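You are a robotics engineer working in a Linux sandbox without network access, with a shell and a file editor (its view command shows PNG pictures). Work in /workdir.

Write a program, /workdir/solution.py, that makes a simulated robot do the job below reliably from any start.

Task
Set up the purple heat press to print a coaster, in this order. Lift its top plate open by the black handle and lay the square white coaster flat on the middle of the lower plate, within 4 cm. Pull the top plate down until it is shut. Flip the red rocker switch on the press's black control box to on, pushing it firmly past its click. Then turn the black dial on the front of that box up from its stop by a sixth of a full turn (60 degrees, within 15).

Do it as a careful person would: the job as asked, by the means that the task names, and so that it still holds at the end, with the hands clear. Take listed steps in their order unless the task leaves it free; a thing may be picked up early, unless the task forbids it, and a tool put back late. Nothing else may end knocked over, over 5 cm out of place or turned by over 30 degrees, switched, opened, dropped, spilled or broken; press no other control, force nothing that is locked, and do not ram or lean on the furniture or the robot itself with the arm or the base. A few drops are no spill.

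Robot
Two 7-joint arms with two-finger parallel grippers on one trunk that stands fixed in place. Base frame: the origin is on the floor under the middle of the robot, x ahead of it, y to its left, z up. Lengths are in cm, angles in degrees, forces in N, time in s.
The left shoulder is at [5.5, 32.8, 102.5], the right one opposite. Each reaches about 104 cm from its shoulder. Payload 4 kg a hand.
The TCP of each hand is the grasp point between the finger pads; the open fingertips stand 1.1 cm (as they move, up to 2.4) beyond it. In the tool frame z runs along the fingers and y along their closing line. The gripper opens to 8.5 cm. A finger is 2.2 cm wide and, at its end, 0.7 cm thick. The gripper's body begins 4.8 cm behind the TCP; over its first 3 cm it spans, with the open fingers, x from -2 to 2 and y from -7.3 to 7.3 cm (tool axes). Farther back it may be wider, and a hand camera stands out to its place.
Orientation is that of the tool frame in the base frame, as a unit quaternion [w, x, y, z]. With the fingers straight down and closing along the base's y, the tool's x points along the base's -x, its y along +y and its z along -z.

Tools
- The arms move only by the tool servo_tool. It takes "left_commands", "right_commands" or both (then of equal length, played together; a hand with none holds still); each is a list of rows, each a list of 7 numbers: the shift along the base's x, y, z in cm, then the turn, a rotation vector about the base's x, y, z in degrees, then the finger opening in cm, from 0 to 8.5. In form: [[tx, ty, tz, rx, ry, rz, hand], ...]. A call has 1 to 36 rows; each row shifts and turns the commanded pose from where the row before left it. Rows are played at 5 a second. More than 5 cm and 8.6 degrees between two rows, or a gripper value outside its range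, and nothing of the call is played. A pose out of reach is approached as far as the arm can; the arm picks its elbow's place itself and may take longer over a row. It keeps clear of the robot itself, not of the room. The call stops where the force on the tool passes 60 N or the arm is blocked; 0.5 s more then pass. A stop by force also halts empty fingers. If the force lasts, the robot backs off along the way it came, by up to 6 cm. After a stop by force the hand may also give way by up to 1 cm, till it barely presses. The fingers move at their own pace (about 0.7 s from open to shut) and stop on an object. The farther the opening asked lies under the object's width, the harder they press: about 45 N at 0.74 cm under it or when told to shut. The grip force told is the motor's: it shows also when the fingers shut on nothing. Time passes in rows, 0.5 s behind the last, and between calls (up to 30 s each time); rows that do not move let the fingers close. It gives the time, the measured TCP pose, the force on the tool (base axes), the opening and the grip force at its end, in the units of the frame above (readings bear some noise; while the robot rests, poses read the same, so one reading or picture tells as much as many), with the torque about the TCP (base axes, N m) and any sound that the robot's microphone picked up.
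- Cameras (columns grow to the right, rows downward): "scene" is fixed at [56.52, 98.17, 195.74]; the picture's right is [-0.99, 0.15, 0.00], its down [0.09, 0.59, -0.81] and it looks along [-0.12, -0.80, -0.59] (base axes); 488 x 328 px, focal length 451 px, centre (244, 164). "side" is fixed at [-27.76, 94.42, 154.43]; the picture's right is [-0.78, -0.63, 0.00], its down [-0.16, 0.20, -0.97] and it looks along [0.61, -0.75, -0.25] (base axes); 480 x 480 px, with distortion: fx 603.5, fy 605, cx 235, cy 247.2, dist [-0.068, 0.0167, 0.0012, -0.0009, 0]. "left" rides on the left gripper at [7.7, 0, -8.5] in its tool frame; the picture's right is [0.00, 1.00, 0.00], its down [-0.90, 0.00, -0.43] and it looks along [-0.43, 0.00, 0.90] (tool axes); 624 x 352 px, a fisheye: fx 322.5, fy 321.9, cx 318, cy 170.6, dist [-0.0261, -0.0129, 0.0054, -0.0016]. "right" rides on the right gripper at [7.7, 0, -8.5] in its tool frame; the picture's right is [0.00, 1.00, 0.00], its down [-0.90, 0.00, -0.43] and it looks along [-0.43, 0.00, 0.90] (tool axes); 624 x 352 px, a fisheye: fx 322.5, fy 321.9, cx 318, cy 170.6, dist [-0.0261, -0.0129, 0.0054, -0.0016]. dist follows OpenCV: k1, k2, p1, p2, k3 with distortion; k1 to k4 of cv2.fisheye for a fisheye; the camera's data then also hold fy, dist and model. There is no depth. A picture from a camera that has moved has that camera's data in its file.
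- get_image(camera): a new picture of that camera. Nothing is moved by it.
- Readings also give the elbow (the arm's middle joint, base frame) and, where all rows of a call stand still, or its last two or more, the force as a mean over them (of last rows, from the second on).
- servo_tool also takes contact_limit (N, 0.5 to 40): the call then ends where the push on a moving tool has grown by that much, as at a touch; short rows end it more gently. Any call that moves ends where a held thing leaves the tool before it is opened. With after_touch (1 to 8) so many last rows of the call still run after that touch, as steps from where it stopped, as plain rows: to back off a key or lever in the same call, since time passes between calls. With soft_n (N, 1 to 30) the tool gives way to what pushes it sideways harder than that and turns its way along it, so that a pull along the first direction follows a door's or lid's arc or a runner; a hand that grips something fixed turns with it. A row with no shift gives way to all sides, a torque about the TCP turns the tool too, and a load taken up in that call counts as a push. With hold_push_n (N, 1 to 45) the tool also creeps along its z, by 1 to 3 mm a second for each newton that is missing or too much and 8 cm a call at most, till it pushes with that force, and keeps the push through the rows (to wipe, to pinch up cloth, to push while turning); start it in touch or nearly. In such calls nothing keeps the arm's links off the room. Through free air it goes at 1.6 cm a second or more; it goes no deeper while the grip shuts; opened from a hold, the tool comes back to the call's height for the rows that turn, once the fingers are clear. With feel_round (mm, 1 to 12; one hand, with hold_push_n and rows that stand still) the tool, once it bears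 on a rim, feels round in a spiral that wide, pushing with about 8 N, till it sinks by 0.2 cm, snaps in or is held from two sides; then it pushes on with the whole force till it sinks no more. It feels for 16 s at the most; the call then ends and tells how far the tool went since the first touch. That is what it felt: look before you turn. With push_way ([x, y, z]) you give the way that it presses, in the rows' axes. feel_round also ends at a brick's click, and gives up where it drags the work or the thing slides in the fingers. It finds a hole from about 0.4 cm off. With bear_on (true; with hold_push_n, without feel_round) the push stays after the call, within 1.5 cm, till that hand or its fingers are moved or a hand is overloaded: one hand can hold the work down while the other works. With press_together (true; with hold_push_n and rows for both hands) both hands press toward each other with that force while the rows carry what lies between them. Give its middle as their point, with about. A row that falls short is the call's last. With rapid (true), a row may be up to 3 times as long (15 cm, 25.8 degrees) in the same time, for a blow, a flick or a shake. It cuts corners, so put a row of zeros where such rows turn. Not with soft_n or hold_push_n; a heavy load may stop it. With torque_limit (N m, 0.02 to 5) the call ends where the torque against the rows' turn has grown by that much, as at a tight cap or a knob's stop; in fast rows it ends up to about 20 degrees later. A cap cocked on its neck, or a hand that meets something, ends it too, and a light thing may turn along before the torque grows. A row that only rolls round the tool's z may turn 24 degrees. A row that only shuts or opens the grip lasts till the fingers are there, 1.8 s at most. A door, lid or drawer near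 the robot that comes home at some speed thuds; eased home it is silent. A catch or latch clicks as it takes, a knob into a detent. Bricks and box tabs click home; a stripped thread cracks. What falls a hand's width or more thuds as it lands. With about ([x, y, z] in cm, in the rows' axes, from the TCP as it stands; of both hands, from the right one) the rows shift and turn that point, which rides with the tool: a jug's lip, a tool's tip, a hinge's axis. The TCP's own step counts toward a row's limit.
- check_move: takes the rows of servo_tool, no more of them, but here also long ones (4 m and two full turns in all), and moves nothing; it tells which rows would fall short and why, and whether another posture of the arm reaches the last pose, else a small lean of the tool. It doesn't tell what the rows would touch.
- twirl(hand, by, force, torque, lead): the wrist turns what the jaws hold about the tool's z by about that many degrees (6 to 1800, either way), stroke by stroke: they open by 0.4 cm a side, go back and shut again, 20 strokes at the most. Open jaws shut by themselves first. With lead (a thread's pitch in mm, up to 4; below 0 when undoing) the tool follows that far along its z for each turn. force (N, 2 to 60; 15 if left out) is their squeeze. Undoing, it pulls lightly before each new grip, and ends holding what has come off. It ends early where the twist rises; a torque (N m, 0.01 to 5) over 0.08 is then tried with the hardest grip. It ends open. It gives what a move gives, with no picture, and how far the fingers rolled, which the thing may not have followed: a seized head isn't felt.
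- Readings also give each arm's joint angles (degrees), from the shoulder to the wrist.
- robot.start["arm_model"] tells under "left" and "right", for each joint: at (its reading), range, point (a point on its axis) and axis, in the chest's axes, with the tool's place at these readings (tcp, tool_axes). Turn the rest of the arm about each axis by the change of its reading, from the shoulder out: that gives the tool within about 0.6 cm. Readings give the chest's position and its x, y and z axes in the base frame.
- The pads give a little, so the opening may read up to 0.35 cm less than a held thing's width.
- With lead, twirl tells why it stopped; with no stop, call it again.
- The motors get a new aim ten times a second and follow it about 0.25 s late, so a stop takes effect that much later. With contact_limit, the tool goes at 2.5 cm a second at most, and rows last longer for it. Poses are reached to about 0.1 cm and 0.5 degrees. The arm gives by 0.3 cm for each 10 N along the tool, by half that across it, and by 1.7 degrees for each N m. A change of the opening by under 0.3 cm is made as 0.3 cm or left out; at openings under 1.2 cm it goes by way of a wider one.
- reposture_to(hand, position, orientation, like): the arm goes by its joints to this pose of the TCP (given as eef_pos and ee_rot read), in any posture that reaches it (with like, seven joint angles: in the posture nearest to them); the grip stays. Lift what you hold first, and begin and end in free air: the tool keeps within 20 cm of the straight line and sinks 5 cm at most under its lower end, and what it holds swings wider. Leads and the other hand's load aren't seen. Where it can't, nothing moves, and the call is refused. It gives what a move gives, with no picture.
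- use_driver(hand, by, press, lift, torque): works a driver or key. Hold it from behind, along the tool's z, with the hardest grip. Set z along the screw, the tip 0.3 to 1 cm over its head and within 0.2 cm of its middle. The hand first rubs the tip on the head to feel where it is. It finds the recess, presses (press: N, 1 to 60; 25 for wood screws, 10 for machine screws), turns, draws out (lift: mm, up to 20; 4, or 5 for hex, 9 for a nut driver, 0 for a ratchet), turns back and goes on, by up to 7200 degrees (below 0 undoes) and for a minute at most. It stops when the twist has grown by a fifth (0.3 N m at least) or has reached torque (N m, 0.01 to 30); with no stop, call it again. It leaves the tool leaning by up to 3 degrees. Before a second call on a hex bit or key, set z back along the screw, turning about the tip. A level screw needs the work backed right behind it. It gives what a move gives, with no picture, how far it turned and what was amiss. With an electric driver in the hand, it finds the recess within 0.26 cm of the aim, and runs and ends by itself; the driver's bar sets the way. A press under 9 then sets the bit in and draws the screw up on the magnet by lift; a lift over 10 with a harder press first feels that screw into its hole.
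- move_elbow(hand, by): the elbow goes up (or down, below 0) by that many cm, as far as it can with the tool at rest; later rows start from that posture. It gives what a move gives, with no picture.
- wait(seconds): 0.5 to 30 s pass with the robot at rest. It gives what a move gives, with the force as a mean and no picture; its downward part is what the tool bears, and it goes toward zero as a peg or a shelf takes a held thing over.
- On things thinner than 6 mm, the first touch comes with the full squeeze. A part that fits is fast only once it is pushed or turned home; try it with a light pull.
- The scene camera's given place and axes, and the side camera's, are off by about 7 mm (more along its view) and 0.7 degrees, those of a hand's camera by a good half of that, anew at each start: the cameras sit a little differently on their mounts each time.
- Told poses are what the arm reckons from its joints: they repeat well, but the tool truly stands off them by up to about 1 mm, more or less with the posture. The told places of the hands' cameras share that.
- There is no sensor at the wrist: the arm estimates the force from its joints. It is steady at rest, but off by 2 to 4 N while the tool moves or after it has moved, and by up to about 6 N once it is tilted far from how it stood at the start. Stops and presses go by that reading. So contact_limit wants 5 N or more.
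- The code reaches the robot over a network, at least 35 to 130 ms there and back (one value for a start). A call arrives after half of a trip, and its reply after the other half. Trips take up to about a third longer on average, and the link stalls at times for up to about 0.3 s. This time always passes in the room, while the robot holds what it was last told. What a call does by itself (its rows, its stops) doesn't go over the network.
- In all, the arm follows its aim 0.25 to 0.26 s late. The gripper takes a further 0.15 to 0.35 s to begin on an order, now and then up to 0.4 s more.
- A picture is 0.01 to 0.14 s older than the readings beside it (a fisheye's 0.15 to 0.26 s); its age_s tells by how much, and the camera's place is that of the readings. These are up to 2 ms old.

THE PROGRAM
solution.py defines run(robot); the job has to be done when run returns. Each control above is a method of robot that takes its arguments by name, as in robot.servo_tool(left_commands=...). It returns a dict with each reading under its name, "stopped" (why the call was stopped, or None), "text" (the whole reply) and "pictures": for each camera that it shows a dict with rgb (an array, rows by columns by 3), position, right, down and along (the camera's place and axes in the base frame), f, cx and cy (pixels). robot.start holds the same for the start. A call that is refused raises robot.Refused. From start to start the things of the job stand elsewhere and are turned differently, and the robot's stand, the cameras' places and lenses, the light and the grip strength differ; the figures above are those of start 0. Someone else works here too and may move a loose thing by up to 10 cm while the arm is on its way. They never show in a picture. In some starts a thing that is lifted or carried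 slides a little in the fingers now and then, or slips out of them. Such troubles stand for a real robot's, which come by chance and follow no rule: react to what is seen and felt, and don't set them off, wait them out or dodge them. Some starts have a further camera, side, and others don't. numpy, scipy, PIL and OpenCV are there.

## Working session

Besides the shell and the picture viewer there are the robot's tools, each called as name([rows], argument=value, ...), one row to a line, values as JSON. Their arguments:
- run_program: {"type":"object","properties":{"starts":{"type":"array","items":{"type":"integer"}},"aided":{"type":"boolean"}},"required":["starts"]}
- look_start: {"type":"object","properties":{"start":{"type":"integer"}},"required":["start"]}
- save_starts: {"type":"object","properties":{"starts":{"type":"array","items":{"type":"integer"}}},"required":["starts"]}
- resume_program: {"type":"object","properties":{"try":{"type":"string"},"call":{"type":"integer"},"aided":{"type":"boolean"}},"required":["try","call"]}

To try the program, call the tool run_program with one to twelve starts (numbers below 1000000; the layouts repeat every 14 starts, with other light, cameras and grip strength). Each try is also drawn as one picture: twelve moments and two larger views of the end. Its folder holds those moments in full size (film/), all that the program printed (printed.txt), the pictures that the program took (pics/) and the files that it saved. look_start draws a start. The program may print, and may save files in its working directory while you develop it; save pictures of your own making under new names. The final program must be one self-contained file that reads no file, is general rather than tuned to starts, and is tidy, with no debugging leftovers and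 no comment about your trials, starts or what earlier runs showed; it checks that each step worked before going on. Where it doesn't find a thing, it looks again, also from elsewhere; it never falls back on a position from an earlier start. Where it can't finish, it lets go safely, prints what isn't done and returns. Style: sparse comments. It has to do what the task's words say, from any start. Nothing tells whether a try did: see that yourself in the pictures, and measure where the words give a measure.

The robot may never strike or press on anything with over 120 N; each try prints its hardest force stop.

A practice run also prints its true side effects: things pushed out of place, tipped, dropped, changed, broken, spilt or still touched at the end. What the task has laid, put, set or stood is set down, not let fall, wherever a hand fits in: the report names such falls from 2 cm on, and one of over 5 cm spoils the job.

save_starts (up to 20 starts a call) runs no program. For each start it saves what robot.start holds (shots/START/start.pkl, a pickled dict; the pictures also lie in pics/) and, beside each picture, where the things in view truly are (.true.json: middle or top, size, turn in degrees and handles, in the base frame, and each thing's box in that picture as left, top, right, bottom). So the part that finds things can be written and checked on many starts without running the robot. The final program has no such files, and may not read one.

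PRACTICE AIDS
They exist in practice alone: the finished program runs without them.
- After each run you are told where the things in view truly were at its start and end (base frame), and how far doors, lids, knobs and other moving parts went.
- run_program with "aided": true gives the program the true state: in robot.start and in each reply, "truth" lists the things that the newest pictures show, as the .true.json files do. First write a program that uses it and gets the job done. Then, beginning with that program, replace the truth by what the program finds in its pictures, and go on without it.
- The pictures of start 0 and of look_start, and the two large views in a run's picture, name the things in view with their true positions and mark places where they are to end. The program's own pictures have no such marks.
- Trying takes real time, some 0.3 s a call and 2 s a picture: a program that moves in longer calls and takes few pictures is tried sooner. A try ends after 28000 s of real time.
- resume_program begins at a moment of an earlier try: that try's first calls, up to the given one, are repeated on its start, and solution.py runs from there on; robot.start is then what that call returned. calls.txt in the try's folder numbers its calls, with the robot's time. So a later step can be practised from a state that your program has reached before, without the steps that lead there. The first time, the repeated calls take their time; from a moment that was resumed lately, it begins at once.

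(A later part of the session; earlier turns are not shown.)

```bash
cd /workdir; ls; ls dev runs; cat dev/lib0.py; cat dev/x3.py
```

```text
dev
pics
runs
shots
solution.py
start0
tools_list.py
view
dev:
cam.py
kin.py
lib0.py
sheet.py
t1.py
t2.py
x1.py
x2.py
x3.py

runs:
002_start0
003_start0
004_start0
005_start0
006_start0
007_start0
008_start0
009_start9
010_start10
010_start11
010_start2
010_start3
010_start5
010_start6
010_start7
010_start9
import numpy as np, cv2, pickle
from scipy.spatial.transform import Rotation as Rot

def unit(v):
    v=np.asarray(v,float); return v/np.linalg.norm(v)
def q2R(q): return Rot.from_quat([q[1],q[2],q[3],q[0]]).as_matrix()
def R2q(R):
    x,y,z,w=Rot.from_matrix(R).as_quat(); return [w,x,y,z]
def rotv(v): return Rot.from_rotvec(np.asarray(v,float),degrees=True).as_matrix()
def frame(z,x):
    z=unit(z); x=np.asarray(x,float); x=unit(x-z*(x@z)); return np.column_stack([x,np.cross(z,x),z])
DOWN=frame([0,0,-1],[-1,0,0])
CAMP=np.array([7.7,0,-8.5])
CAMR=np.column_stack([[0,1,0],unit([-0.9023,0,-0.4312]),unit([-0.4312,0,0.9023])])
def cam_pose(eye,target,down):
    a=unit(np.asarray(target,float)-eye); d=np.asarray(down,float); d=unit(d-a*(d@a))
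    R=np.column_stack([np.cross(d,a),d,a])@CAMR.T
    return np.asarray(eye,float)-R@CAMP,R

class Arm:
    def __init__(s,robot,name,st):
        s.r,s.n,s.st=robot,name,st
        s.open=st['last'][name+'_grip_width']; s.open=min(s.open,8.5)
    @property
    def p(s): return np.array(s.st['last'][s.n+'_eef_pos'])
    @property
    def R(s): return q2R(s.st['last'][s.n+'_ee_rot'])
    @property
    def f(s): return np.array(s.st['last'][s.n+'_contact_force'])
    @property
    def q(s): return np.array(s.st['last'][s.n+'_joint angles'])
    @property
    def w(s): return s.st['last'][s.n+'_grip_width']
    def rows(s,rows,**k):
        out=None
        for i in range(0,len(rows),36):
            out=s.r.servo_tool(**{s.n+'_commands':[[float(v) for v in r] for r in rows[i:i+36]]},**k)
            s.st['last']=out
            if out['stopped']: break
        return out
    def path(s,poses,step=3.,turn=7.,open=None,**k):
        if open is not None: s.open=open
        p,R=s.p,s.R; rows=[]
        for p1,R1 in poses:
            p1=np.asarray(p1,float); R1=R if R1 is None else R1
            d=p1-p; w=Rot.from_matrix(R1@R.T).as_rotvec(degrees=True)
            n=max(1,int(np.ceil(max(np.linalg.norm(d)/step,np.linalg.norm(w)/turn))))
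            rows+=[[*(d/n),*(w/n),s.open]]*n
            p,R=p1,R1
        return s.rows(rows,**k)
    def go(s,p,R=None,**k): return s.path([(p,R)],**k)
    def grip(s,o):
        s.open=o; return s.rows([[0,0,0,0,0,0,o]])
    def rep(s,p,R,like=None):
        k={} if like is None else {'like':[float(v) for v in like]}
        s.st['last']=s.r.reposture_to(hand=s.n,position=[float(v) for v in p],orientation=[float(v) for v in R2q(R)],**k)
        return s.st['last']
    def look(s): return s.r.get_image(camera=s.n)['pictures'][s.n]
    def show(s,tag=''):
        l=s.st['last']; z=s.R[:,2]
        extra=[x[:110] for x in l['text'].split('\n') if not x.startswith(('left_','right_','chest','time','stops so far','right joints allow','left joints allow'))]
        print(tag,'t',l['time'],'p',s.p,'yaw/pitch %.1f %.1f'%(np.degrees(np.arctan2(z[1],z[0])),np.degrees(np.arcsin(-z[2]))),'f',s.f,'w',s.w,'gf',l[s.n+'_gripper_force'],'q',s.q.round().astype(int),*extra)
def tool(yaw,pitch,roll=0):
    return rotv([0,0,yaw])@rotv([0,pitch,0])@rotv([roll,0,0])@frame([1,0,0],[0,0,1])
def truth(o,name):
    for t in o.get('truth',[]) if not isinstance(o.get('truth'),dict) else o['truth']['things']:
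        if t['name']==name: return t
def note(o):
    print('   ',[l for l in o['text'].split('\n') if not l.startswith(('left_','right_','chest','time'))])

def run(robot):
    import sys
    sys.stdout=open('log.txt','w',buffering=1)
    st={'last':robot.start}
    L,A=Arm(robot,'left',st),Arm(robot,'right',st)
    px,py,pz=truth(robot.start,'heat press top platen')['pivot']
    O=np.array([px-18,py,90.])
    pics={'0'+k:v for k,v in robot.start['pictures'].items()}
    def snap(n,a): a.show(n); pics[n]=a.look()
    def hp(ang):
        a=np.radians(17.82+ang); return np.array([px-29.41*np.cos(a),py,pz+29.41*np.sin(a)])
    def RR(lean,tilt=15,roll=0): return rotv([-lean,0,0])@tool(0,90-tilt,roll)
    L.go([37,33,121],DOWN)
    L.go(O+[-20,24,26],tool(0,68,195)); snap('L1',L)
    L.go(O+[-17,22,16],tool(0,58,190)); snap('L2',L)
    L.go([37,36,121],DOWN)
    L.rep(O+[-22,24,24],tool(0,50,0),[20,0,-20,110,0,40,0]); snap('L3',L)
    L.go(O+[-17,22,15],tool(0,48,0)); snap('L4',L)
    L.go([37,36,121],tool(0,80,0))
    A.go([37,-33,121],DOWN)
    A.go(O+[-22,-22,30],tool(0,78,155)); snap('R1',A)
    A.go(O+[-24,-8,33],tool(0,55,110)); snap('R2',A)
    sh=np.array([5.5,-32.8,102.5])
    def ori(ang):
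        for pitch in np.arange(80-.6*ang,20,-1.):
            R=tool(0,pitch,0)@rotv([12,0,0])@rotv([0,0,90])
            if np.linalg.norm(hp(ang)-31*R[:,2]-sh)<71: break
        return R
    R=ori(0); A.open=5.5
    A.go(hp(0)-R[:,2]*7+[-1,0,0],R); snap('R3',A)
    A.go(hp(0)+R[:,2]*.5,R,step=1.5); A.show('at')
    A.grip(0); A.show('grip')
    pp=hp(0); R0=R
    for ang in (1,2,3,4,5,6,7,8,10,20,30,40,45,50):
        R=ori(ang if ang>8 else 0)
        d=hp(ang)-pp; w=Rot.from_matrix(R@R0.T).as_rotvec(degrees=True); pp=hp(ang); R0=R
        n=2 if ang<20 else 4
        o=A.rows([[*(d/n),*(w/n),0]]*n); A.show('open %d'%ang)
        if o['stopped']: break
    A.grip(4.5); A.go(A.p-A.R[:,2]*6); A.go(A.p+[-8,0,0]); A.show('away')
    A.go(O+[-22,-8,30],tool(0,55,110)); snap('R4',A)
    pickle.dump({'pics':pics,'O':O,'truth':robot.start['truth']},open('data.pkl','wb'))
```

```bash
cd /workdir; cat dev/cam.py dev/kin.py dev/x1.py dev/x2.py; for s in 3 5 10 11; do echo == $s; cut -c1-220 runs/010_start$s/log.txt | head -30; done
```

```text
import numpy as np, cv2, json
def load(f):
    f=f[:-4] if f.endswith('.png') else f
    d=json.load(open(f+'.json'))
    for k in ('position','right','down','along'): d[k]=np.array(d[k],float)
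    d['rgb']=cv2.imread(f+'.png')[:,:,::-1].copy()
    return d
def axes(c): return np.array([c['right'],c['down'],c['along']])
def project(c,P):
    P=np.asarray(P,float); q=(P-c['position'])@axes(c).T
    fy=c.get('fy',c['f'])
    if c.get('model')=='fisheye':
        r=np.hypot(q[...,0],q[...,1])+1e-12; t=np.arctan2(r,q[...,2]); k=c['dist']; t2=t*t
        s=t*(1+t2*(k[0]+t2*(k[1]+t2*(k[2]+t2*k[3]))))/r
        return np.stack([c['cx']+c['f']*s*q[...,0],c['cy']+fy*s*q[...,1]],-1)
    x,y=q[...,0]/q[...,2],q[...,1]/q[...,2]
    if 'dist' in c:
        k1,k2,p1,p2,k3=c['dist']; r2=x*x+y*y; s=1+r2*(k1+r2*(k2+r2*k3))
        x,y=x*s+2*p1*x*y+p2*(r2+2*x*x),y*s+p1*(r2+2*y*y)+2*p2*x*y
    return np.stack([c['cx']+c['f']*x,c['cy']+fy*y],-1)
def ray(c,uv):
    uv=np.asarray(uv,float); x=(uv[...,0]-c['cx'])/c['f']; y=(uv[...,1]-c['cy'])/c.get('fy',c['f'])
    if c.get('model')=='fisheye':
        rd=np.hypot(x,y)+1e-12; t=rd.copy(); k=c['dist']
        for _ in range(10):
            t2=t*t; t=rd/(1+t2*(k[0]+t2*(k[1]+t2*(k[2]+t2*k[3]))))
        d=np.stack([np.sin(t)*x/rd,np.sin(t)*y/rd,np.cos(t)],-1)
    else:
        d=np.stack([x,y,np.ones_like(x)],-1)
    d=d@axes(c); return d/np.linalg.norm(d,axis=-1,keepdims=True)
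def onplane(c,uv,z,ax=2):
    d=ray(c,uv); return c['position']+d*((z-c['position'][ax])/d[...,ax])[...,None]
def tri(obs):
    A=np.zeros((3,3));b=np.zeros(3)
    for c,uv in obs:
        d=ray(c,uv);M=np.eye(3)-np.outer(d,d);A+=M;b+=M@c['position']
    p=np.linalg.solve(A,b)
    return p.round(2),[float(np.linalg.norm(project(c,p)-uv).round(1)) for c,uv in obs]
def ortho(c,o,u,v,nu,nv,res):
    a,b=np.meshgrid(np.arange(int(nu/res))*res,np.arange(int(nv/res))*res)
    P=np.asarray(o,float)+a[...,None]*np.asarray(u,float)+b[...,None]*np.asarray(v,float)
    uv=project(c,P).astype(np.float32)
    return cv2.remap(c['rgb'],uv[...,0],uv[...,1],cv2.INTER_CUBIC)
import numpy as np, pickle
from lib0 import *
class Kin:
    def __init__(s,start,name):
        m=start['arm_model'][name]; C=np.array(start['chest axes']).T; o=np.array(start['chest position'])
        s.at=np.array(m['at']); s.lo,s.hi=np.array(m['range']).T
        s.pt=np.array(m['point'])@C.T+o; s.ax=np.array([unit(a) for a in m['axis']])@C.T
        s.tcp=C@m['tcp']+o; s.R0=C@np.array(m['tool_axes']).T
        s.K=np.array([np.cross(np.eye(3),a) for a in s.ax]); s.K2=s.K@s.K
    def fk(s,q):
        a=np.radians(np.asarray(q)-s.at)[:,None,None]
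        Rs=np.eye(3)+np.sin(a)*s.K+(1-np.cos(a))*s.K2
        R=np.eye(3); t=np.zeros(3); P=[];A=[]
        for i in range(7):
            P.append(R@s.pt[i]+t); A.append(R@s.ax[i])
            R=R@Rs[i]; t=P[-1]-R@s.pt[i]
        return R@s.tcp+t,R@s.R0,np.array(P),np.array(A)
    def ik(s,p,R,q,it=40,margin=3):
        q=np.array(q,float)
        for _ in range(it):
            p1,R1,P,A=s.fk(q)
            e=np.r_[(p-p1)/30,Rot.from_matrix(R@R1.T).as_rotvec()]
            if np.abs(e).max()<2e-3: return q
            J=np.vstack([np.cross(A,p1-P).T/30,A.T])
            free=np.ones(7)
            for _ in range(2):
                Jf=J*free
                d=np.degrees(Jf.T@np.linalg.solve(Jf@Jf.T+2e-3*np.eye(6),e))
                d*=min(1,25/(np.abs(d).max()+1e-9))
                hit=((q+d<s.lo+margin)|(q+d>s.hi-margin))&((q<=s.lo+margin+1e-6)|(q>=s.hi-margin-1e-6))
                if not hit.any(): break
                free[hit]=0
            q=np.clip(q+d,s.lo+margin,s.hi-margin)
        return None
    def margin(s,q): return np.minimum(q-s.lo,s.hi-q).min()
    def all(s,p,R,n=60,seed=0):
        rng=np.random.default_rng(seed); out=[]
        for _ in range(n):
            q=s.ik(np.array(p,float),R,rng.uniform(s.lo,s.hi)*.9)
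            if q is not None: out.append(q)
        return out
def tool(yaw,pitch,roll=0):
    """yaw from +x, pitch below horizontal; roll 0: camera on upper/far side; 180: lower/near side; 90: camera on the right"""
    R0=frame([1,0,0],[0,0,1])
    return rotv([0,0,yaw])@rotv([0,pitch,0])@rotv([roll,0,0])@R0
if __name__=='__main__':
    st=pickle.load(open('shots/0/start.pkl','rb'))
    k=Kin(st,'right'); print(k.fk([-44.9,58.6,-55.1,42.7,-11.5,99.5,-87.1])[0]); print(tool(0,90,180).round(2), tool(0,0,90).round(2))
    def rep(tag,k,p,R):
        S=k.all(p,R,80); S=[q for q in S if k.fk(q)[2][3][2]>95]
        S.sort(key=lambda q:-k.margin(q))
        print(tag,len(S))
        seen=[]
        for q in S:
            key=(q[1]>0,q[5]>0)
            if key in seen: continue
            seen.append(key)
            print('    ',q.round(0),'m',k.margin(q).round(0),'elbow',k.fk(q)[2][3].round(0))
    for x,y in((36,-39),(56,-39)):
        for yaw in(60,90):
            for roll in (90,-90):
                rep(f'pinch {x} {y} yaw {yaw} roll {roll}',k,[x,y,90.25],tool(yaw,0,roll))

def run(robot):
    st={'last':robot.start}
    L,A=Arm(robot,'left',st),Arm(robot,'right',st)
    def co(cam='right'):
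        t=truth(robot.get_image(camera=cam),'coaster blank'); print('   coaster',t and (t['centre'],t['yaw'],t['tilt'])); return t
    px,py,pz=80,-10,102.5
    def hp(ang):
        a=np.radians(17.82+ang); return np.array([px-29.41*np.cos(a),py,pz+29.41*np.sin(a)])
    A.go([45,-50,110]); A.show('out')
    R=tool(0,60,180); z=R[:,2]
    A.rep([45,-40,112],R,[-20,20,-30,110,0,40,150]); A.show('rep')
    A.grip(3)
    tip=np.array([62,-21.5,99.7]); 
    A.go(tip-z*2.3+[-10,0,7],R); A.show('pre'); co()
    A.go(tip-z*2.3+[0,0,2],R); A.show('pre'); co()
    A.go(tip-z*2.3+[0,0,-1],R,step=.25,contact_limit=6); A.show('touch')
    A.rows([[0,0,0,0,0,0,3]]*4,hold_push_n=8); A.show('push')
    A.rows([[0,1.34,0,0,0,0,3]]*10,hold_push_n=8); A.show('drag'); co()
    A.go(A.p+[0,0,2]); A.go(A.p+[-12,0,5]); A.show('up'); co()
    A.go([40,-25,118],R)
    R=tool(0,45,90); z=R[:,2]
    A.grip(4.5)
    A.go([40,-25,130],tool(0,45,180)); A.show('a')
    A.rep([45,-15,130],R,[20,10,-20,80,0,50,-100]); A.show('rep')
    A.path([(hp(50)-z*8,R),(hp(50)+z*.3,R)],step=2); A.show('at')
    A.grip(0); A.show('grip')
    pp=hp(50); RR=R
    for ang in (45,40,30,20,10,7,5,4,3,2,1,0,-1,-2,-3):
        R=tool(0,75-ang*.6,90)
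        d=hp(ang)-pp; w=Rot.from_matrix(R@RR.T).as_rotvec(degrees=True); pp=hp(ang); RR=R
        o=A.rows([[*(d/3),*(w/3),0]]*3); A.show(str(ang))
        if o['stopped']: break
    A.grip(4.5); A.go(A.p-A.R[:,2]*10); A.show('away'); A.look()

def run(robot):
    st={'last':robot.start}
    L,A=Arm(robot,'left',st),Arm(robot,'right',st)
    px,py,pz=truth(robot.start,'heat press top platen')['pivot']
    O=np.array([px-80,py+10,0.])
    def RR(lean,tilt=15): return rotv([-lean,0,0])@tool(0,90-tilt,0)
    L.go([37,33,120],DOWN)
    R=RR(25); z=R[:,2]
    L.rep(O+[46,20,116],R,[20,20,-20,90,0,70,0]); L.show('rep')
    L.grip(0)
    sw=O+[53.2,9.5,92.8]
    g=sw-R@[1.1,0,2.4]
    L.path([(g+[-1,0,0]-z*9,R),(g+[-1,0,0],R)],step=1.5); L.go(g+[-1,0,0],R); L.show('pre')
    L.rows([[.15,0,0,0,0,0,0]]*12,contact_limit=5); L.show('touch')
    for i in range(12):
        o=L.rows([[.1,0,0,0,0,0,0]]*2); L.show('push')
        if 'click' in o['text'] or o['stopped'] or abs(L.f[0])>30: break
    L.go(g+[-1,0,0],R,step=.5); L.go(L.p-z*8); L.show('up')
    L.grip(3.2)
    d=O+[52.5,15.2,93.8]
    R=RR(45); z=R[:,2]; g=d-z*1.5
    L.path([(g-z*8,R),(g-z*2,R)],step=1.5); L.go(g,R,step=.7); L.show('at'); robot.get_image(camera='scene')
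    L.grip(0); L.show('grip')
    about=[float(v) for v in d-L.p]
    for i in range(6):
        L.rows([[0,0,0,5,0,0,0]]*2,about=[float(v) for v in d-L.p]); L.show('turn'); print('   tq',st['last']['left_torque'])
    robot.get_image(camera='scene')
    L.grip(3.2); L.go(L.p-L.R[:,2]*12); L.show('up')
== 3
L1 t 3.4 p [ 52.01  18.91 116.04] yaw/pitch 0.5 68.5 f [-0.6 -0.1  0.8] w 8.51 gf 0.1 q [144 -30  84  82  48  87 142]
L2 t 5.0 p [ 55.01  17.04 105.97] yaw/pitch -0.3 57.8 f [-0.6  1.1  1.2] w 8.51 gf 0.1 q [145 -31  92 104  63  63 119]
L3 t 17.7 p [ 49.97  18.99 113.99] yaw/pitch 0.4 50.0 f [-0.9  0.9  1.1] w 8.51 gf 0.0 q [-14  -4 -40 105  22  43 -39]
L4 t 19.9 p [ 55.01  17.07 105.09] yaw/pitch -0.4 48.1 f [-0.2 -0.5  2. ] w 8.51 gf 0.0 q [ -5  10 -39 112  55  33 -72]
R1 t 25.9 p [ 50.04 -26.91 119.96] yaw/pitch -0.4 78.2 f [2.3 1.7 0.1] w 8.51 gf 0.1 q [-37  30 -90  66  40 101 167]
R2 t 28.1 p [ 47.97 -13.08 122.97] yaw/pitch 0.4 54.9 f [2.4 1.1 1.7] w 8.51 gf 0.2 q [ -19   37 -114   82   72  105  175]
R3 t 29.7 p [ 49.24 -12.36 122.38] yaw/pitch 3.4 57.3 f [0.8 1.9 1.5] w 5.52 gf 0.1 q [ -10   47 -123   79   83  117  175] right hand out of reach, approached as far as the arm can: row 1 (row 1: joint 6, 7 at its end (1
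at t 30.7 p [ 49.56 -12.06 121.89] yaw/pitch 5.0 58.1 f [2.1 0.7 1.1] w 5.52 gf 0.0 q [ -10   48 -123   79   83  117  176] right hand out of reach, approached as far as the arm can: row 1 (row 1: joint 6, 7 at its end (1
grip t 32.3 p [ 49.56 -12.07 121.89] yaw/pitch 5.1 58.1 f [2.2 0.7 1.2] w 0.0 gf 17.6 q [ -10   48 -123   79   83  117  176]
open 1 t 33.4 p [ 49.54 -12.08 122.15] yaw/pitch 4.7 58.1 f [1.  0.  1.1] w 0.0 gf 17.5 q [ -10   47 -123   78   83  117  176]
open 2 t 34.2 p [ 49.54 -12.07 122.15] yaw/pitch 4.7 58.1 f [1.  0.  1.2] w 0.0 gf 18.0 q [ -10   47 -123   78   83  117  176] right hand out of reach, approached as far as the arm can: row 1 (row 1: joint 6, 7 at its en
open 3 t 35.3 p [ 49.51 -12.   122.52] yaw/pitch 4.6 57.6 f [ 2.5 -0.4  1.8] w 0.0 gf 18.3 q [  -9   47 -124   78   84  118  176]
open 4 t 36.0 p [ 49.51 -12.01 122.52] yaw/pitch 4.6 57.6 f [ 2.6 -0.4  1.7] w 0.0 gf 18.2 q [  -9   47 -124   78   84  118  176] right hand out of reach, approached as far as the arm can: row 1 (row 1: joint 6, 7 at its
open 5 t 37.2 p [ 49.63 -11.99 122.86] yaw/pitch 4.8 57.4 f [3.9 0.  1.5] w 0.0 gf 17.8 q [  -9   47 -124   78   84  117  176]
open 6 t 38.0 p [ 49.63 -11.99 122.87] yaw/pitch 4.8 57.4 f [3.8 0.  1.5] w 0.0 gf 18.2 q [  -9   47 -124   78   84  117  176] right hand out of reach, approached as far as the arm can: row 1 (row 1: joint 6, 7 at its en
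open 7 t 39.1 p [ 49.72 -11.95 123.1 ] yaw/pitch 4.5 56.9 f [ 3.1 -0.1  0.7] w 0.0 gf 17.6 q [  -9   47 -123   77   84  117  175]
open 8 t 39.8 p [ 49.72 -11.96 123.1 ] yaw/pitch 4.5 56.9 f [ 3.  -0.1  0.7] w 0.0 gf 17.8 q [  -9   47 -123   77   84  117  175] right hand out of reach, approached as far as the arm can: row 1 (row 1: joint 6, 7 at its
open 10 t 40.8 p [ 50.1  -12.   124.12] yaw/pitch 4.2 51.1 f [ 1.2  0.7 -0.7] w 0.0 gf 17.9 q [ -13   44 -122   82   85  112  174]
open 20 t 41.8 p [ 50.82 -11.98 125.33] yaw/pitch 4.0 49.3 f [2.1 1.9 0.6] w 0.0 gf 17.8 q [  -9   47 -126   80   91  118  175] right hand out of reach, approached as far as the arm can: row 2 (row 2: joint 6, 7 at its e
open 30 t 42.6 p [ 51.16 -11.97 125.77] yaw/pitch 3.7 47.8 f [1.9 0.9 0.8] w 0.0 gf 17.7 q [  -9   46 -126   81   92  117  176] right hand out of reach, approached as far as the arm can: row 1 (row 1: joint 6, 7 at its e
open 40 t 43.3 p [ 51.61 -11.99 126.04] yaw/pitch 3.5 46.7 f [3.2 1.1 1.4] w 0.0 gf 17.6 q [  -9   47 -126   81   94  118  175] right hand out of reach, approached as far as the arm can: row 1 (row 1: joint 6, 7 at its e
open 45 t 44.3 p [ 52.12 -11.96 126.28] yaw/pitch 3.7 45.4 f [2.9 1.7 0.7] w 0.0 gf 17.8 q [ -10   46 -125   82   93  114  175] right hand out of reach, approached as far as the arm can: row 2 (row 2: joint 7 at its end 
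open 50 t 45.3 p [ 52.64 -12.01 126.37] yaw/pitch 3.4 44.4 f [1.8 1.4 2.1] w 0.0 gf 17.7 q [ -11   46 -124   82   94  113  175] right hand out of reach, approached as far as the arm can: row 2 (row 2: joint 7 at its end 
away t 49.1 p [ 40.44 -12.35 130.55] yaw/pitch 3.4 44.2 f [3.  1.  1.9] w 4.49 gf 0.0 q [ -25   27 -128   84   72  108  170]
R4 t 50.7 p [ 49.97 -12.88 120.02] yaw/pitch 0.4 55.2 f [1.9 0.1 2.2] w 4.49 gf 0.1 q [ -19   39 -112   85   73  101  174]
== 5
L1 t 3.6 p [ 42.02   8.9  115.9 ] yaw/pitch 0.3 68.1 f [-0.8  0.1  0.1] w 8.53 gf 0.1 q [112   8  80  87   4  73 160]
L2 t 5.1 p [ 44.97   7.14 105.99] yaw/pitch 0.3 58.1 f [-1.1  0.3  2.1] w 8.53 gf 0.0 q [112  17  80 107   3  44 152]
L3 t 19.3 p [ 39.98   9.02 114.03] yaw/pitch -0.0 49.8 f [-1.  -0.2  2.9] w 8.53 gf 0.1 q [-34 -18 -70 105  10  50 -44]
L4 t 21.0 p [ 45.09   7.   104.93] yaw/pitch 0.0 48.4 f [-1.2  1.7  2.2] w 8.53 gf 0.0 q [-67 -22 -99 113   6  30 -44]
R1 t 26.9 p [ 39.99 -36.97 120.  ] yaw/pitch 0.1 77.7 f [-1.4 -0.1 -1.2] w 8.53 gf 0.1 q [ -76   32 -119   82   37  101  172]
R2 t 29.2 p [ 38.04 -23.   123.05] yaw/pitch -0.9 55.1 f [ 0.7  0.3 -1.4] w 8.53 gf 0.0 q [ -53   34 -141   96   58  104  175]
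R3 t 30.5 p [ 41.91 -20.76 121.31] yaw/pitch 10.7 62.5 f [1.8 0.5 0. ] w 5.51 gf 0.0 q [ -29   47 -138   90   67  118  176] right hand out of reach, approached as far as the arm can: row 2 (row 2: joint 6, 7 at its end (
at t 31.4 p [ 42.31 -20.37 120.68] yaw/pitch 11.7 62.8 f [ 0.1 -0.7 -0.8] w 5.51 gf 0.1 q [ -28   48 -137   90   68  117  175] right hand out of reach, approached as far as the arm can: row 1 (row 1: joint 6, 7 at its en
grip t 33.0 p [ 42.31 -20.36 120.71] yaw/pitch 11.7 62.8 f [-0.1 -0.5 -0.8] w 0.0 gf 33.4 q [ -28   48 -137   90   68  117  175]
open 1 t 34.0 p [ 42.31 -20.28 121.05] yaw/pitch 12.1 62.7 f [ 0.   0.6 -0.6] w 0.0 gf 33.9 q [ -28   48 -137   90   68  117  175]
open 2 t 34.9 p [ 42.29 -20.34 121.05] yaw/pitch 11.8 62.8 f [-0.1  0.5 -0.8] w 0.0 gf 34.2 q [ -28   48 -137   90   68  117  175] right hand out of reach, approached as far as the arm can: row 1 (row 1: joint 6, 7 at it
open 3 t 36.0 p [ 42.3  -20.23 121.41] yaw/pitch 11.8 62.8 f [-0.4 -0.4  0.3] w 0.0 gf 33.6 q [ -28   48 -137   89   68  118  176]
open 4 t 36.8 p [ 42.3  -20.23 121.4 ] yaw/pitch 11.8 62.8 f [-0.5 -0.3  0.5] w 0.0 gf 34.0 q [ -28   48 -137   89   68  118  176] right hand out of reach, approached as far as the arm can: row 1 (row 1: joint 6, 7 at it
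open 5 t 38.0 p [ 42.38 -20.16 121.71] yaw/pitch 11.9 62.1 f [-0.1 -1.  -0.7] w 0.0 gf 34.4 q [ -28   47 -137   89   68  117  175]
open 6 t 38.8 p [ 42.39 -20.16 121.69] yaw/pitch 12.1 62.2 f [-0.1 -1.  -0.7] w 0.0 gf 34.1 q [ -28   47 -137   89   68  117  175] right hand out of reach, approached as far as the arm can: row 1 (row 1: joint 6, 7 at it
open 7 t 40.0 p [ 42.48 -20.07 122.  ] yaw/pitch 11.6 62.2 f [ 0.4  1.4 -0.5] w 0.0 gf 33.0 q [ -28   47 -137   88   68  117  175]
open 8 t 40.8 p [ 42.49 -20.07 121.99] yaw/pitch 11.6 62.2 f [ 0.4  1.4 -0.5] w 0.0 gf 33.9 q [ -28   47 -137   88   68  117  175] right hand out of reach, approached as far as the arm can: row 1 (row 1: joint 6, 7 at it
open 10 t 41.8 p [ 42.93 -20.06 122.99] yaw/pitch 9.9 55.9 f [-1.3  2.3 -0.3] w 0.0 gf 34.0 q [ -30   46 -139   92   71  115  175]
open 20 t 42.8 p [ 43.57 -20.04 123.83] yaw/pitch 9.4 54.5 f [0.7 0.6 0.3] w 0.0 gf 33.7 q [ -28   46 -140   91   74  118  176] right hand out of reach, approached as far as the arm can: row 2 (row 2: joint 6, 7 at its e
open 30 t 43.6 p [ 43.83 -19.94 124.23] yaw/pitch 9.2 53.4 f [ 0.5  0.3 -0.5] w 0.0 gf 33.5 q [ -28   46 -140   91   75  117  176] right hand out of reach, approached as far as the arm can: row 1 (row 1: joint 6, 7 at it
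open 40 t 44.5 p [ 44.24 -19.84 124.49] yaw/pitch 8.7 52.5 f [-0.9  0.4 -1. ] w 0.0 gf 33.9 q [ -27   46 -140   91   77  117  175] right hand out of reach, approached as far as the arm can: row 1 (row 1: joint 6, 7 at it
open 45 t 45.5 p [ 44.7  -19.81 124.65] yaw/pitch 8.9 51.6 f [-2.  -0.2 -1.7] w 0.0 gf 33.8 q [ -28   46 -140   91   78  117  176] right hand out of reach, approached as far as the arm can: row 2 (row 2: joint 6, 7 at it
open 50 t 46.5 p [ 45.18 -19.7  124.78] yaw/pitch 8.9 50.8 f [-1.4  1.6 -0.5] w 0.0 gf 33.4 q [ -27   47 -140   92   79  118  176] right hand out of reach, approached as far as the arm can: row 2 (row 2: joint 6, 7 at it
away t 50.1 p [ 35.79 -19.89 126.19] yaw/pitch 9.2 50.3 f [0.3 1.7 0.5] w 4.47 gf 0.0 q [ -42   36 -148   96   63  111  170]
R4 t 51.5 p [ 40.01 -22.99 120.04] yaw/pitch -0.2 55.1 f [-0.9  1.1 -0.8] w 4.47 gf 0.0 q [ -45   39 -138  101   63  105  170]
== 10
L1 t 3.7 p [ 41.94   8.92 115.99] yaw/pitch -0.1 68.4 f [-0.6 -0.7 -3. ] w 8.52 gf 0.0 q [ -80  -37  -69   84  -37   86 -162]
L2 t 5.7 p [ 45.04   7.1  105.97] yaw/pitch 0.0 58.0 f [0.6 0.1 0.2] w 8.52 gf 0.1 q [ -85  -64  -56  104  -66   84 -147]
L3 t 14.1 p [ 39.95   8.97 114.  ] yaw/pitch -0.2 50.0 f [-0.5  0.6 -0.7] w 8.52 gf 0.0 q [-33 -18 -70 105  10  50 -44]
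L4 t 15.5 p [ 45.05   7.07 105.  ] yaw/pitch 0.8 48.1 f [-0.7  0.5  0.3] w 8.52 gf 0.1 q [-66 -23 -98 113   7  30 -45]
R1 t 21.1 p [ 40.   -36.95 120.06] yaw/pitch -1.3 78.2 f [-1.4 -0.6  1.5] w 8.52 gf 0.0 q [103 -34  55  85  38 104 168]
R2 t 23.3 p [ 38.   -23.05 122.98] yaw/pitch -0.1 54.8 f [0.1 1.3 0.4] w 8.52 gf 0.0 q [120 -34  34  99  55 103 175]
R3 t 24.5 p [ 41.83 -20.75 121.24] yaw/pitch 10.4 62.5 f [-0.6  0.   0.8] w 5.52 gf 0.0 q [146 -47  39  92  65 118 175] right hand out of reach, approached as far as the arm can: row 2 (row 2: joint 6, 7 at its end (1 is
at t 25.4 p [ 42.31 -20.43 120.71] yaw/pitch 11.5 63.0 f [-0.6  0.1  0.3] w 5.52 gf 0.1 q [148 -48  40  92  66 118 175] right hand out of reach, approached as far as the arm can: row 1 (row 1: joint 6, 7 at its end (1 is
grip t 26.9 p [ 42.3  -20.43 120.72] yaw/pitch 11.5 63.0 f [-0.8  0.1  0.3] w 0.0 gf 27.2 q [148 -48  40  92  66 118 175]
open 1 t 28.0 p [ 42.33 -20.32 121.02] yaw/pitch 12.4 62.8 f [-0.3  0.8  0.3] w 0.0 gf 27.1 q [148 -48  40  92  66 117 176]
open 2 t 28.7 p [ 42.33 -20.32 121.02] yaw/pitch 12.4 62.8 f [-0.3  0.8  0.3] w 0.0 gf 26.9 q [148 -48  40  92  66 117 176] right hand out of reach, approached as far as the arm can: row 1 (row 1: joint 6, 7 at its end (
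open 3 t 29.8 p [ 42.31 -20.34 121.34] yaw/pitch 12.0 62.7 f [-0.4  1.4 -0.6] w 0.0 gf 27.1 q [148 -48  40  91  66 118 176]
open 4 t 30.6 p [ 42.31 -20.34 121.34] yaw/pitch 12.0 62.7 f [-0.4  1.4 -0.6] w 0.0 gf 26.8 q [148 -48  40  91  66 118 176] right hand out of reach, approached as far as the arm can: row 1 (row 1: joint 6, 7 at its end (
open 5 t 31.7 p [ 42.43 -20.21 121.63] yaw/pitch 11.8 62.4 f [-1.1  0.6  0.2] w 0.0 gf 27.4 q [148 -47  40  91  66 117 175]
open 6 t 32.4 p [ 42.44 -20.22 121.61] yaw/pitch 11.8 62.4 f [-1.   0.6  0.1] w 0.0 gf 27.0 q [148 -47  40  91  66 117 175] right hand out of reach, approached as far as the arm can: row 1 (row 1: joint 6, 7 at its end (
open 7 t 33.5 p [ 42.52 -20.13 121.98] yaw/pitch 12.7 62.2 f [-0.1  1.4  0.2] w 0.0 gf 27.3 q [147 -47  40  90  66 117 176]
open 8 t 34.3 p [ 42.52 -20.13 121.98] yaw/pitch 12.7 62.2 f [-0.1  1.4  0.2] w 0.0 gf 27.2 q [147 -47  40  90  66 117 176] right hand out of reach, approached as far as the arm can: row 1 (row 1: joint 6, 7 at its end (
open 10 t 35.2 p [ 42.92 -20.15 122.95] yaw/pitch 10.2 56.1 f [-0.5  2.2  0.1] w 0.0 gf 26.7 q [146 -46  38  94  69 116 175]
open 20 t 36.2 p [ 43.57 -20.05 123.87] yaw/pitch 9.5 54.6 f [-0.1  0.3  0.3] w 0.0 gf 26.3 q [148 -46  37  93  72 118 175] right hand out of reach, approached as far as the arm can: row 2 (row 2: joint 6, 7 at its end (
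open 30 t 36.9 p [ 43.83 -19.96 124.19] yaw/pitch 9.6 53.5 f [ 0.8  0.7 -1.2] w 0.0 gf 26.8 q [148 -46  37  93  73 117 176] right hand out of reach, approached as far as the arm can: row 1 (row 1: joint 6, 7 at its end (
open 40 t 37.7 p [ 44.26 -19.91 124.43] yaw/pitch 9.3 52.8 f [-0.3  2.4 -0.2] w 0.0 gf 27.0 q [148 -46  37  93  74 118 175] right hand out of reach, approached as far as the arm can: row 1 (row 1: joint 6, 7 at its end (
open 45 t 38.6 p [ 44.69 -19.89 124.69] yaw/pitch 9.5 51.7 f [-0.2  2.3 -0.8] w 0.0 gf 27.7 q [148 -47  37  93  75 117 176] right hand out of reach, approached as far as the arm can: row 2 (row 2: joint 6, 7 at its end (
open 50 t 39.5 p [ 45.21 -19.77 124.79] yaw/pitch 8.9 50.5 f [-1.2  2.3 -0.3] w 0.0 gf 27.3 q [149 -47  37  94  77 117 175] right hand out of reach, approached as far as the arm can: row 2 (row 2: joint 6, 7 at its end (
away t 43.0 p [ 35.85 -19.87 126.17] yaw/pitch 8.8 50.4 f [1.6 2.4 0. ] w 4.44 gf 0.0 q [129 -35  27  97  59 108 172]
R4 t 44.1 p [ 39.96 -23.08 119.94] yaw/pitch 0.0 55.1 f [-0.5  1.6  0.2] w 4.44 gf 0.1 q [129 -39  38 103  60 105 170]
== 11
L1 t 3.1 p [ 36.95  14.01 115.91] yaw/pitch 0.9 68.1 f [0.5 0.6 1. ] w 8.51 gf 0.1 q [120 -16  56  96  34  84 130]
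L2 t 4.7 p [ 39.94  11.99 105.99] yaw/pitch -0.2 58.1 f [-3.6 -0.4  1.6] w 8.51 gf 0.1 q [118  -8  62 116  41  55 114]
L3 t 16.9 p [ 35.01  14.02 114.01] yaw/pitch 0.6 49.8 f [-1.1 -0.5  1.9] w 8.51 gf 0.1 q [-16 -27 -47 113   2  52 -34]
L4 t 18.4 p [ 40.01  12.03 105.05] yaw/pitch -0.3 48.3 f [-0.3  0.5  1.2] w 8.51 gf 0.0 q [-40 -22 -73 123   7  29 -43]
R1 t 23.4 p [ 35.03 -32.   120.04] yaw/pitch 0.9 78.2 f [ 0.7 -0.1  0.8] w 8.51 gf 0.1 q [ -80   30 -129   88   32  101  163]
R2 t 25.6 p [ 32.98 -17.98 122.93] yaw/pitch -0.4 54.9 f [ 0.7  0.3 -0.5] w 8.51 gf 0.0 q [ -61   24 -146   97   49   97  173]
R3 t 27.4 p [ 40.78 -13.57 119.74] yaw/pitch 26.3 68.9 f [-0.2  0.3 -0.5] w 5.52 gf 0.1 q [ -16   50 -133   85   66  117  175] right hand out of reach, approached as far as the arm can: row 4 (row 4: joint 6, 7 at its en
at t 28.4 p [ 41.79 -12.87 117.94] yaw/pitch 29.7 70.2 f [-0.1  1.2  0.7] w 5.52 gf 0.0 q [ -14   53 -133   85   68  117  175] right hand out of reach, approached as far as the arm can: row 2 (row 2: joint 6, 7 at its en
grip t 30.1 p [ 41.78 -12.88 117.97] yaw/pitch 29.7 70.2 f [-0.1  1.2  0.7] w 0.0 gf 22.5 q [ -14   53 -133   85   68  117  175]
open 1 t 31.2 p [ 41.84 -12.84 118.35] yaw/pitch 30.0 69.6 f [ 0.   0.9 -0.7] w 0.0 gf 22.8 q [ -14   52 -133   85   68  117  176]
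open 2 t 32.0 p [ 41.84 -12.84 118.34] yaw/pitch 29.7 69.7 f [ 0.   0.9 -0.7] w 0.0 gf 22.8 q [ -14   52 -133   85   68  117  176] right hand out of reach, approached as far as the arm can: row 1 (row 1: joint 6, 7 at it
open 3 t 33.1 p [ 41.82 -12.81 118.69] yaw/pitch 29.4 69.7 f [-0.4  1.8 -0.3] w 0.0 gf 22.9 q [ -14   52 -133   84   68  118  176]
open 4 t 33.8 p [ 41.82 -12.81 118.68] yaw/pitch 29.4 69.7 f [-0.4  1.7 -0.3] w 0.0 gf 22.2 q [ -14   52 -133   84   68  118  176] right hand out of reach, approached as far as the arm can: row 1 (row 1: joint 6, 7 at it
open 5 t 34.9 p [ 41.91 -12.72 119.01] yaw/pitch 30.4 69.2 f [ 1.3  1.1 -0.8] w 0.0 gf 22.7 q [ -14   52 -133   84   68  117  175]
open 6 t 35.7 p [ 41.91 -12.72 118.99] yaw/pitch 30.5 69.1 f [ 1.3  1.1 -0.8] w 0.0 gf 22.9 q [ -14   52 -133   84   68  117  175] right hand out of reach, approached as far as the arm can: row 1 (row 1: joint 6, 7 at it
open 7 t 36.8 p [ 41.98 -12.66 119.36] yaw/pitch 30.4 69.2 f [-0.6  0.6  0. ] w 0.0 gf 22.3 q [ -14   51 -133   83   68  118  176]
open 8 t 37.5 p [ 41.99 -12.66 119.35] yaw/pitch 30.4 69.1 f [-0.6  0.6  0. ] w 0.0 gf 22.9 q [ -14   52 -133   83   68  118  176] right hand out of reach, approached as far as the arm can: row 1 (row 1: joint 6, 7 at it
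open 10 t 38.5 p [ 42.35 -12.68 120.28] yaw/pitch 23.0 63.6 f [ 0.4  1.5 -0.7] w 0.0 gf 22.1 q [ -16   50 -133   87   71  116  176]
open 20 t 39.2 p [ 42.6  -12.63 120.77] yaw/pitch 23.9 62.9 f [0.2 0.7 0.2] w 0.0 gf 22.6 q [ -15   50 -135   86   73  118  175] right hand out of reach, approached as far as the arm can: row 1 (row 1: joint 6, 7 at its 
open 30 t 40.0 p [ 42.89 -12.57 121.05] yaw/pitch 22.7 61.7 f [-1.1  1.1  0.6] w 0.0 gf 22.7 q [ -15   50 -135   87   74  117  175] right hand out of reach, approached as far as the arm can: row 1 (row 1: joint 6, 7 at i
open 40 t 40.7 p [ 43.27 -12.5  121.33] yaw/pitch 22.5 60.9 f [-1.7  0.6  0.8] w 0.0 gf 22.2 q [ -15   50 -135   86   74  117  176] right hand out of reach, approached as far as the arm can: row 1 (row 1: joint 6, 7 at i
open 45 t 41.7 p [ 43.7  -12.45 121.42] yaw/pitch 21.5 60.0 f [-0.5 -0.3  0.2] w 0.0 gf 22.5 q [ -14   50 -135   87   76  118  176] right hand out of reach, approached as far as the arm can: row 2 (row 2: joint 6, 7 at i
open 50 t 42.6 p [ 44.1  -12.44 121.58] yaw/pitch 21.2 58.9 f [-0.3  0.1  0.2] w 0.0 gf 22.7 q [ -15   50 -135   87   77  117  175] right hand out of reach, approached as far as the arm can: row 2 (row 2: joint 6, 7 at i
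away t 46.1 p [ 35.41 -12.65 122.42] yaw/pitch 21.2 58.7 f [0.1 1.6 0.5] w 4.49 gf 0.1 q [ -25   39 -137   93   61  108  169]
R4 t 47.2 p [ 34.98 -17.95 120.03] yaw/pitch -0.0 55.2 f [-0.3  2.1  0.3] w 4.49 gf 0.1 q [ -36   34 -137  101   59  108  159]
```

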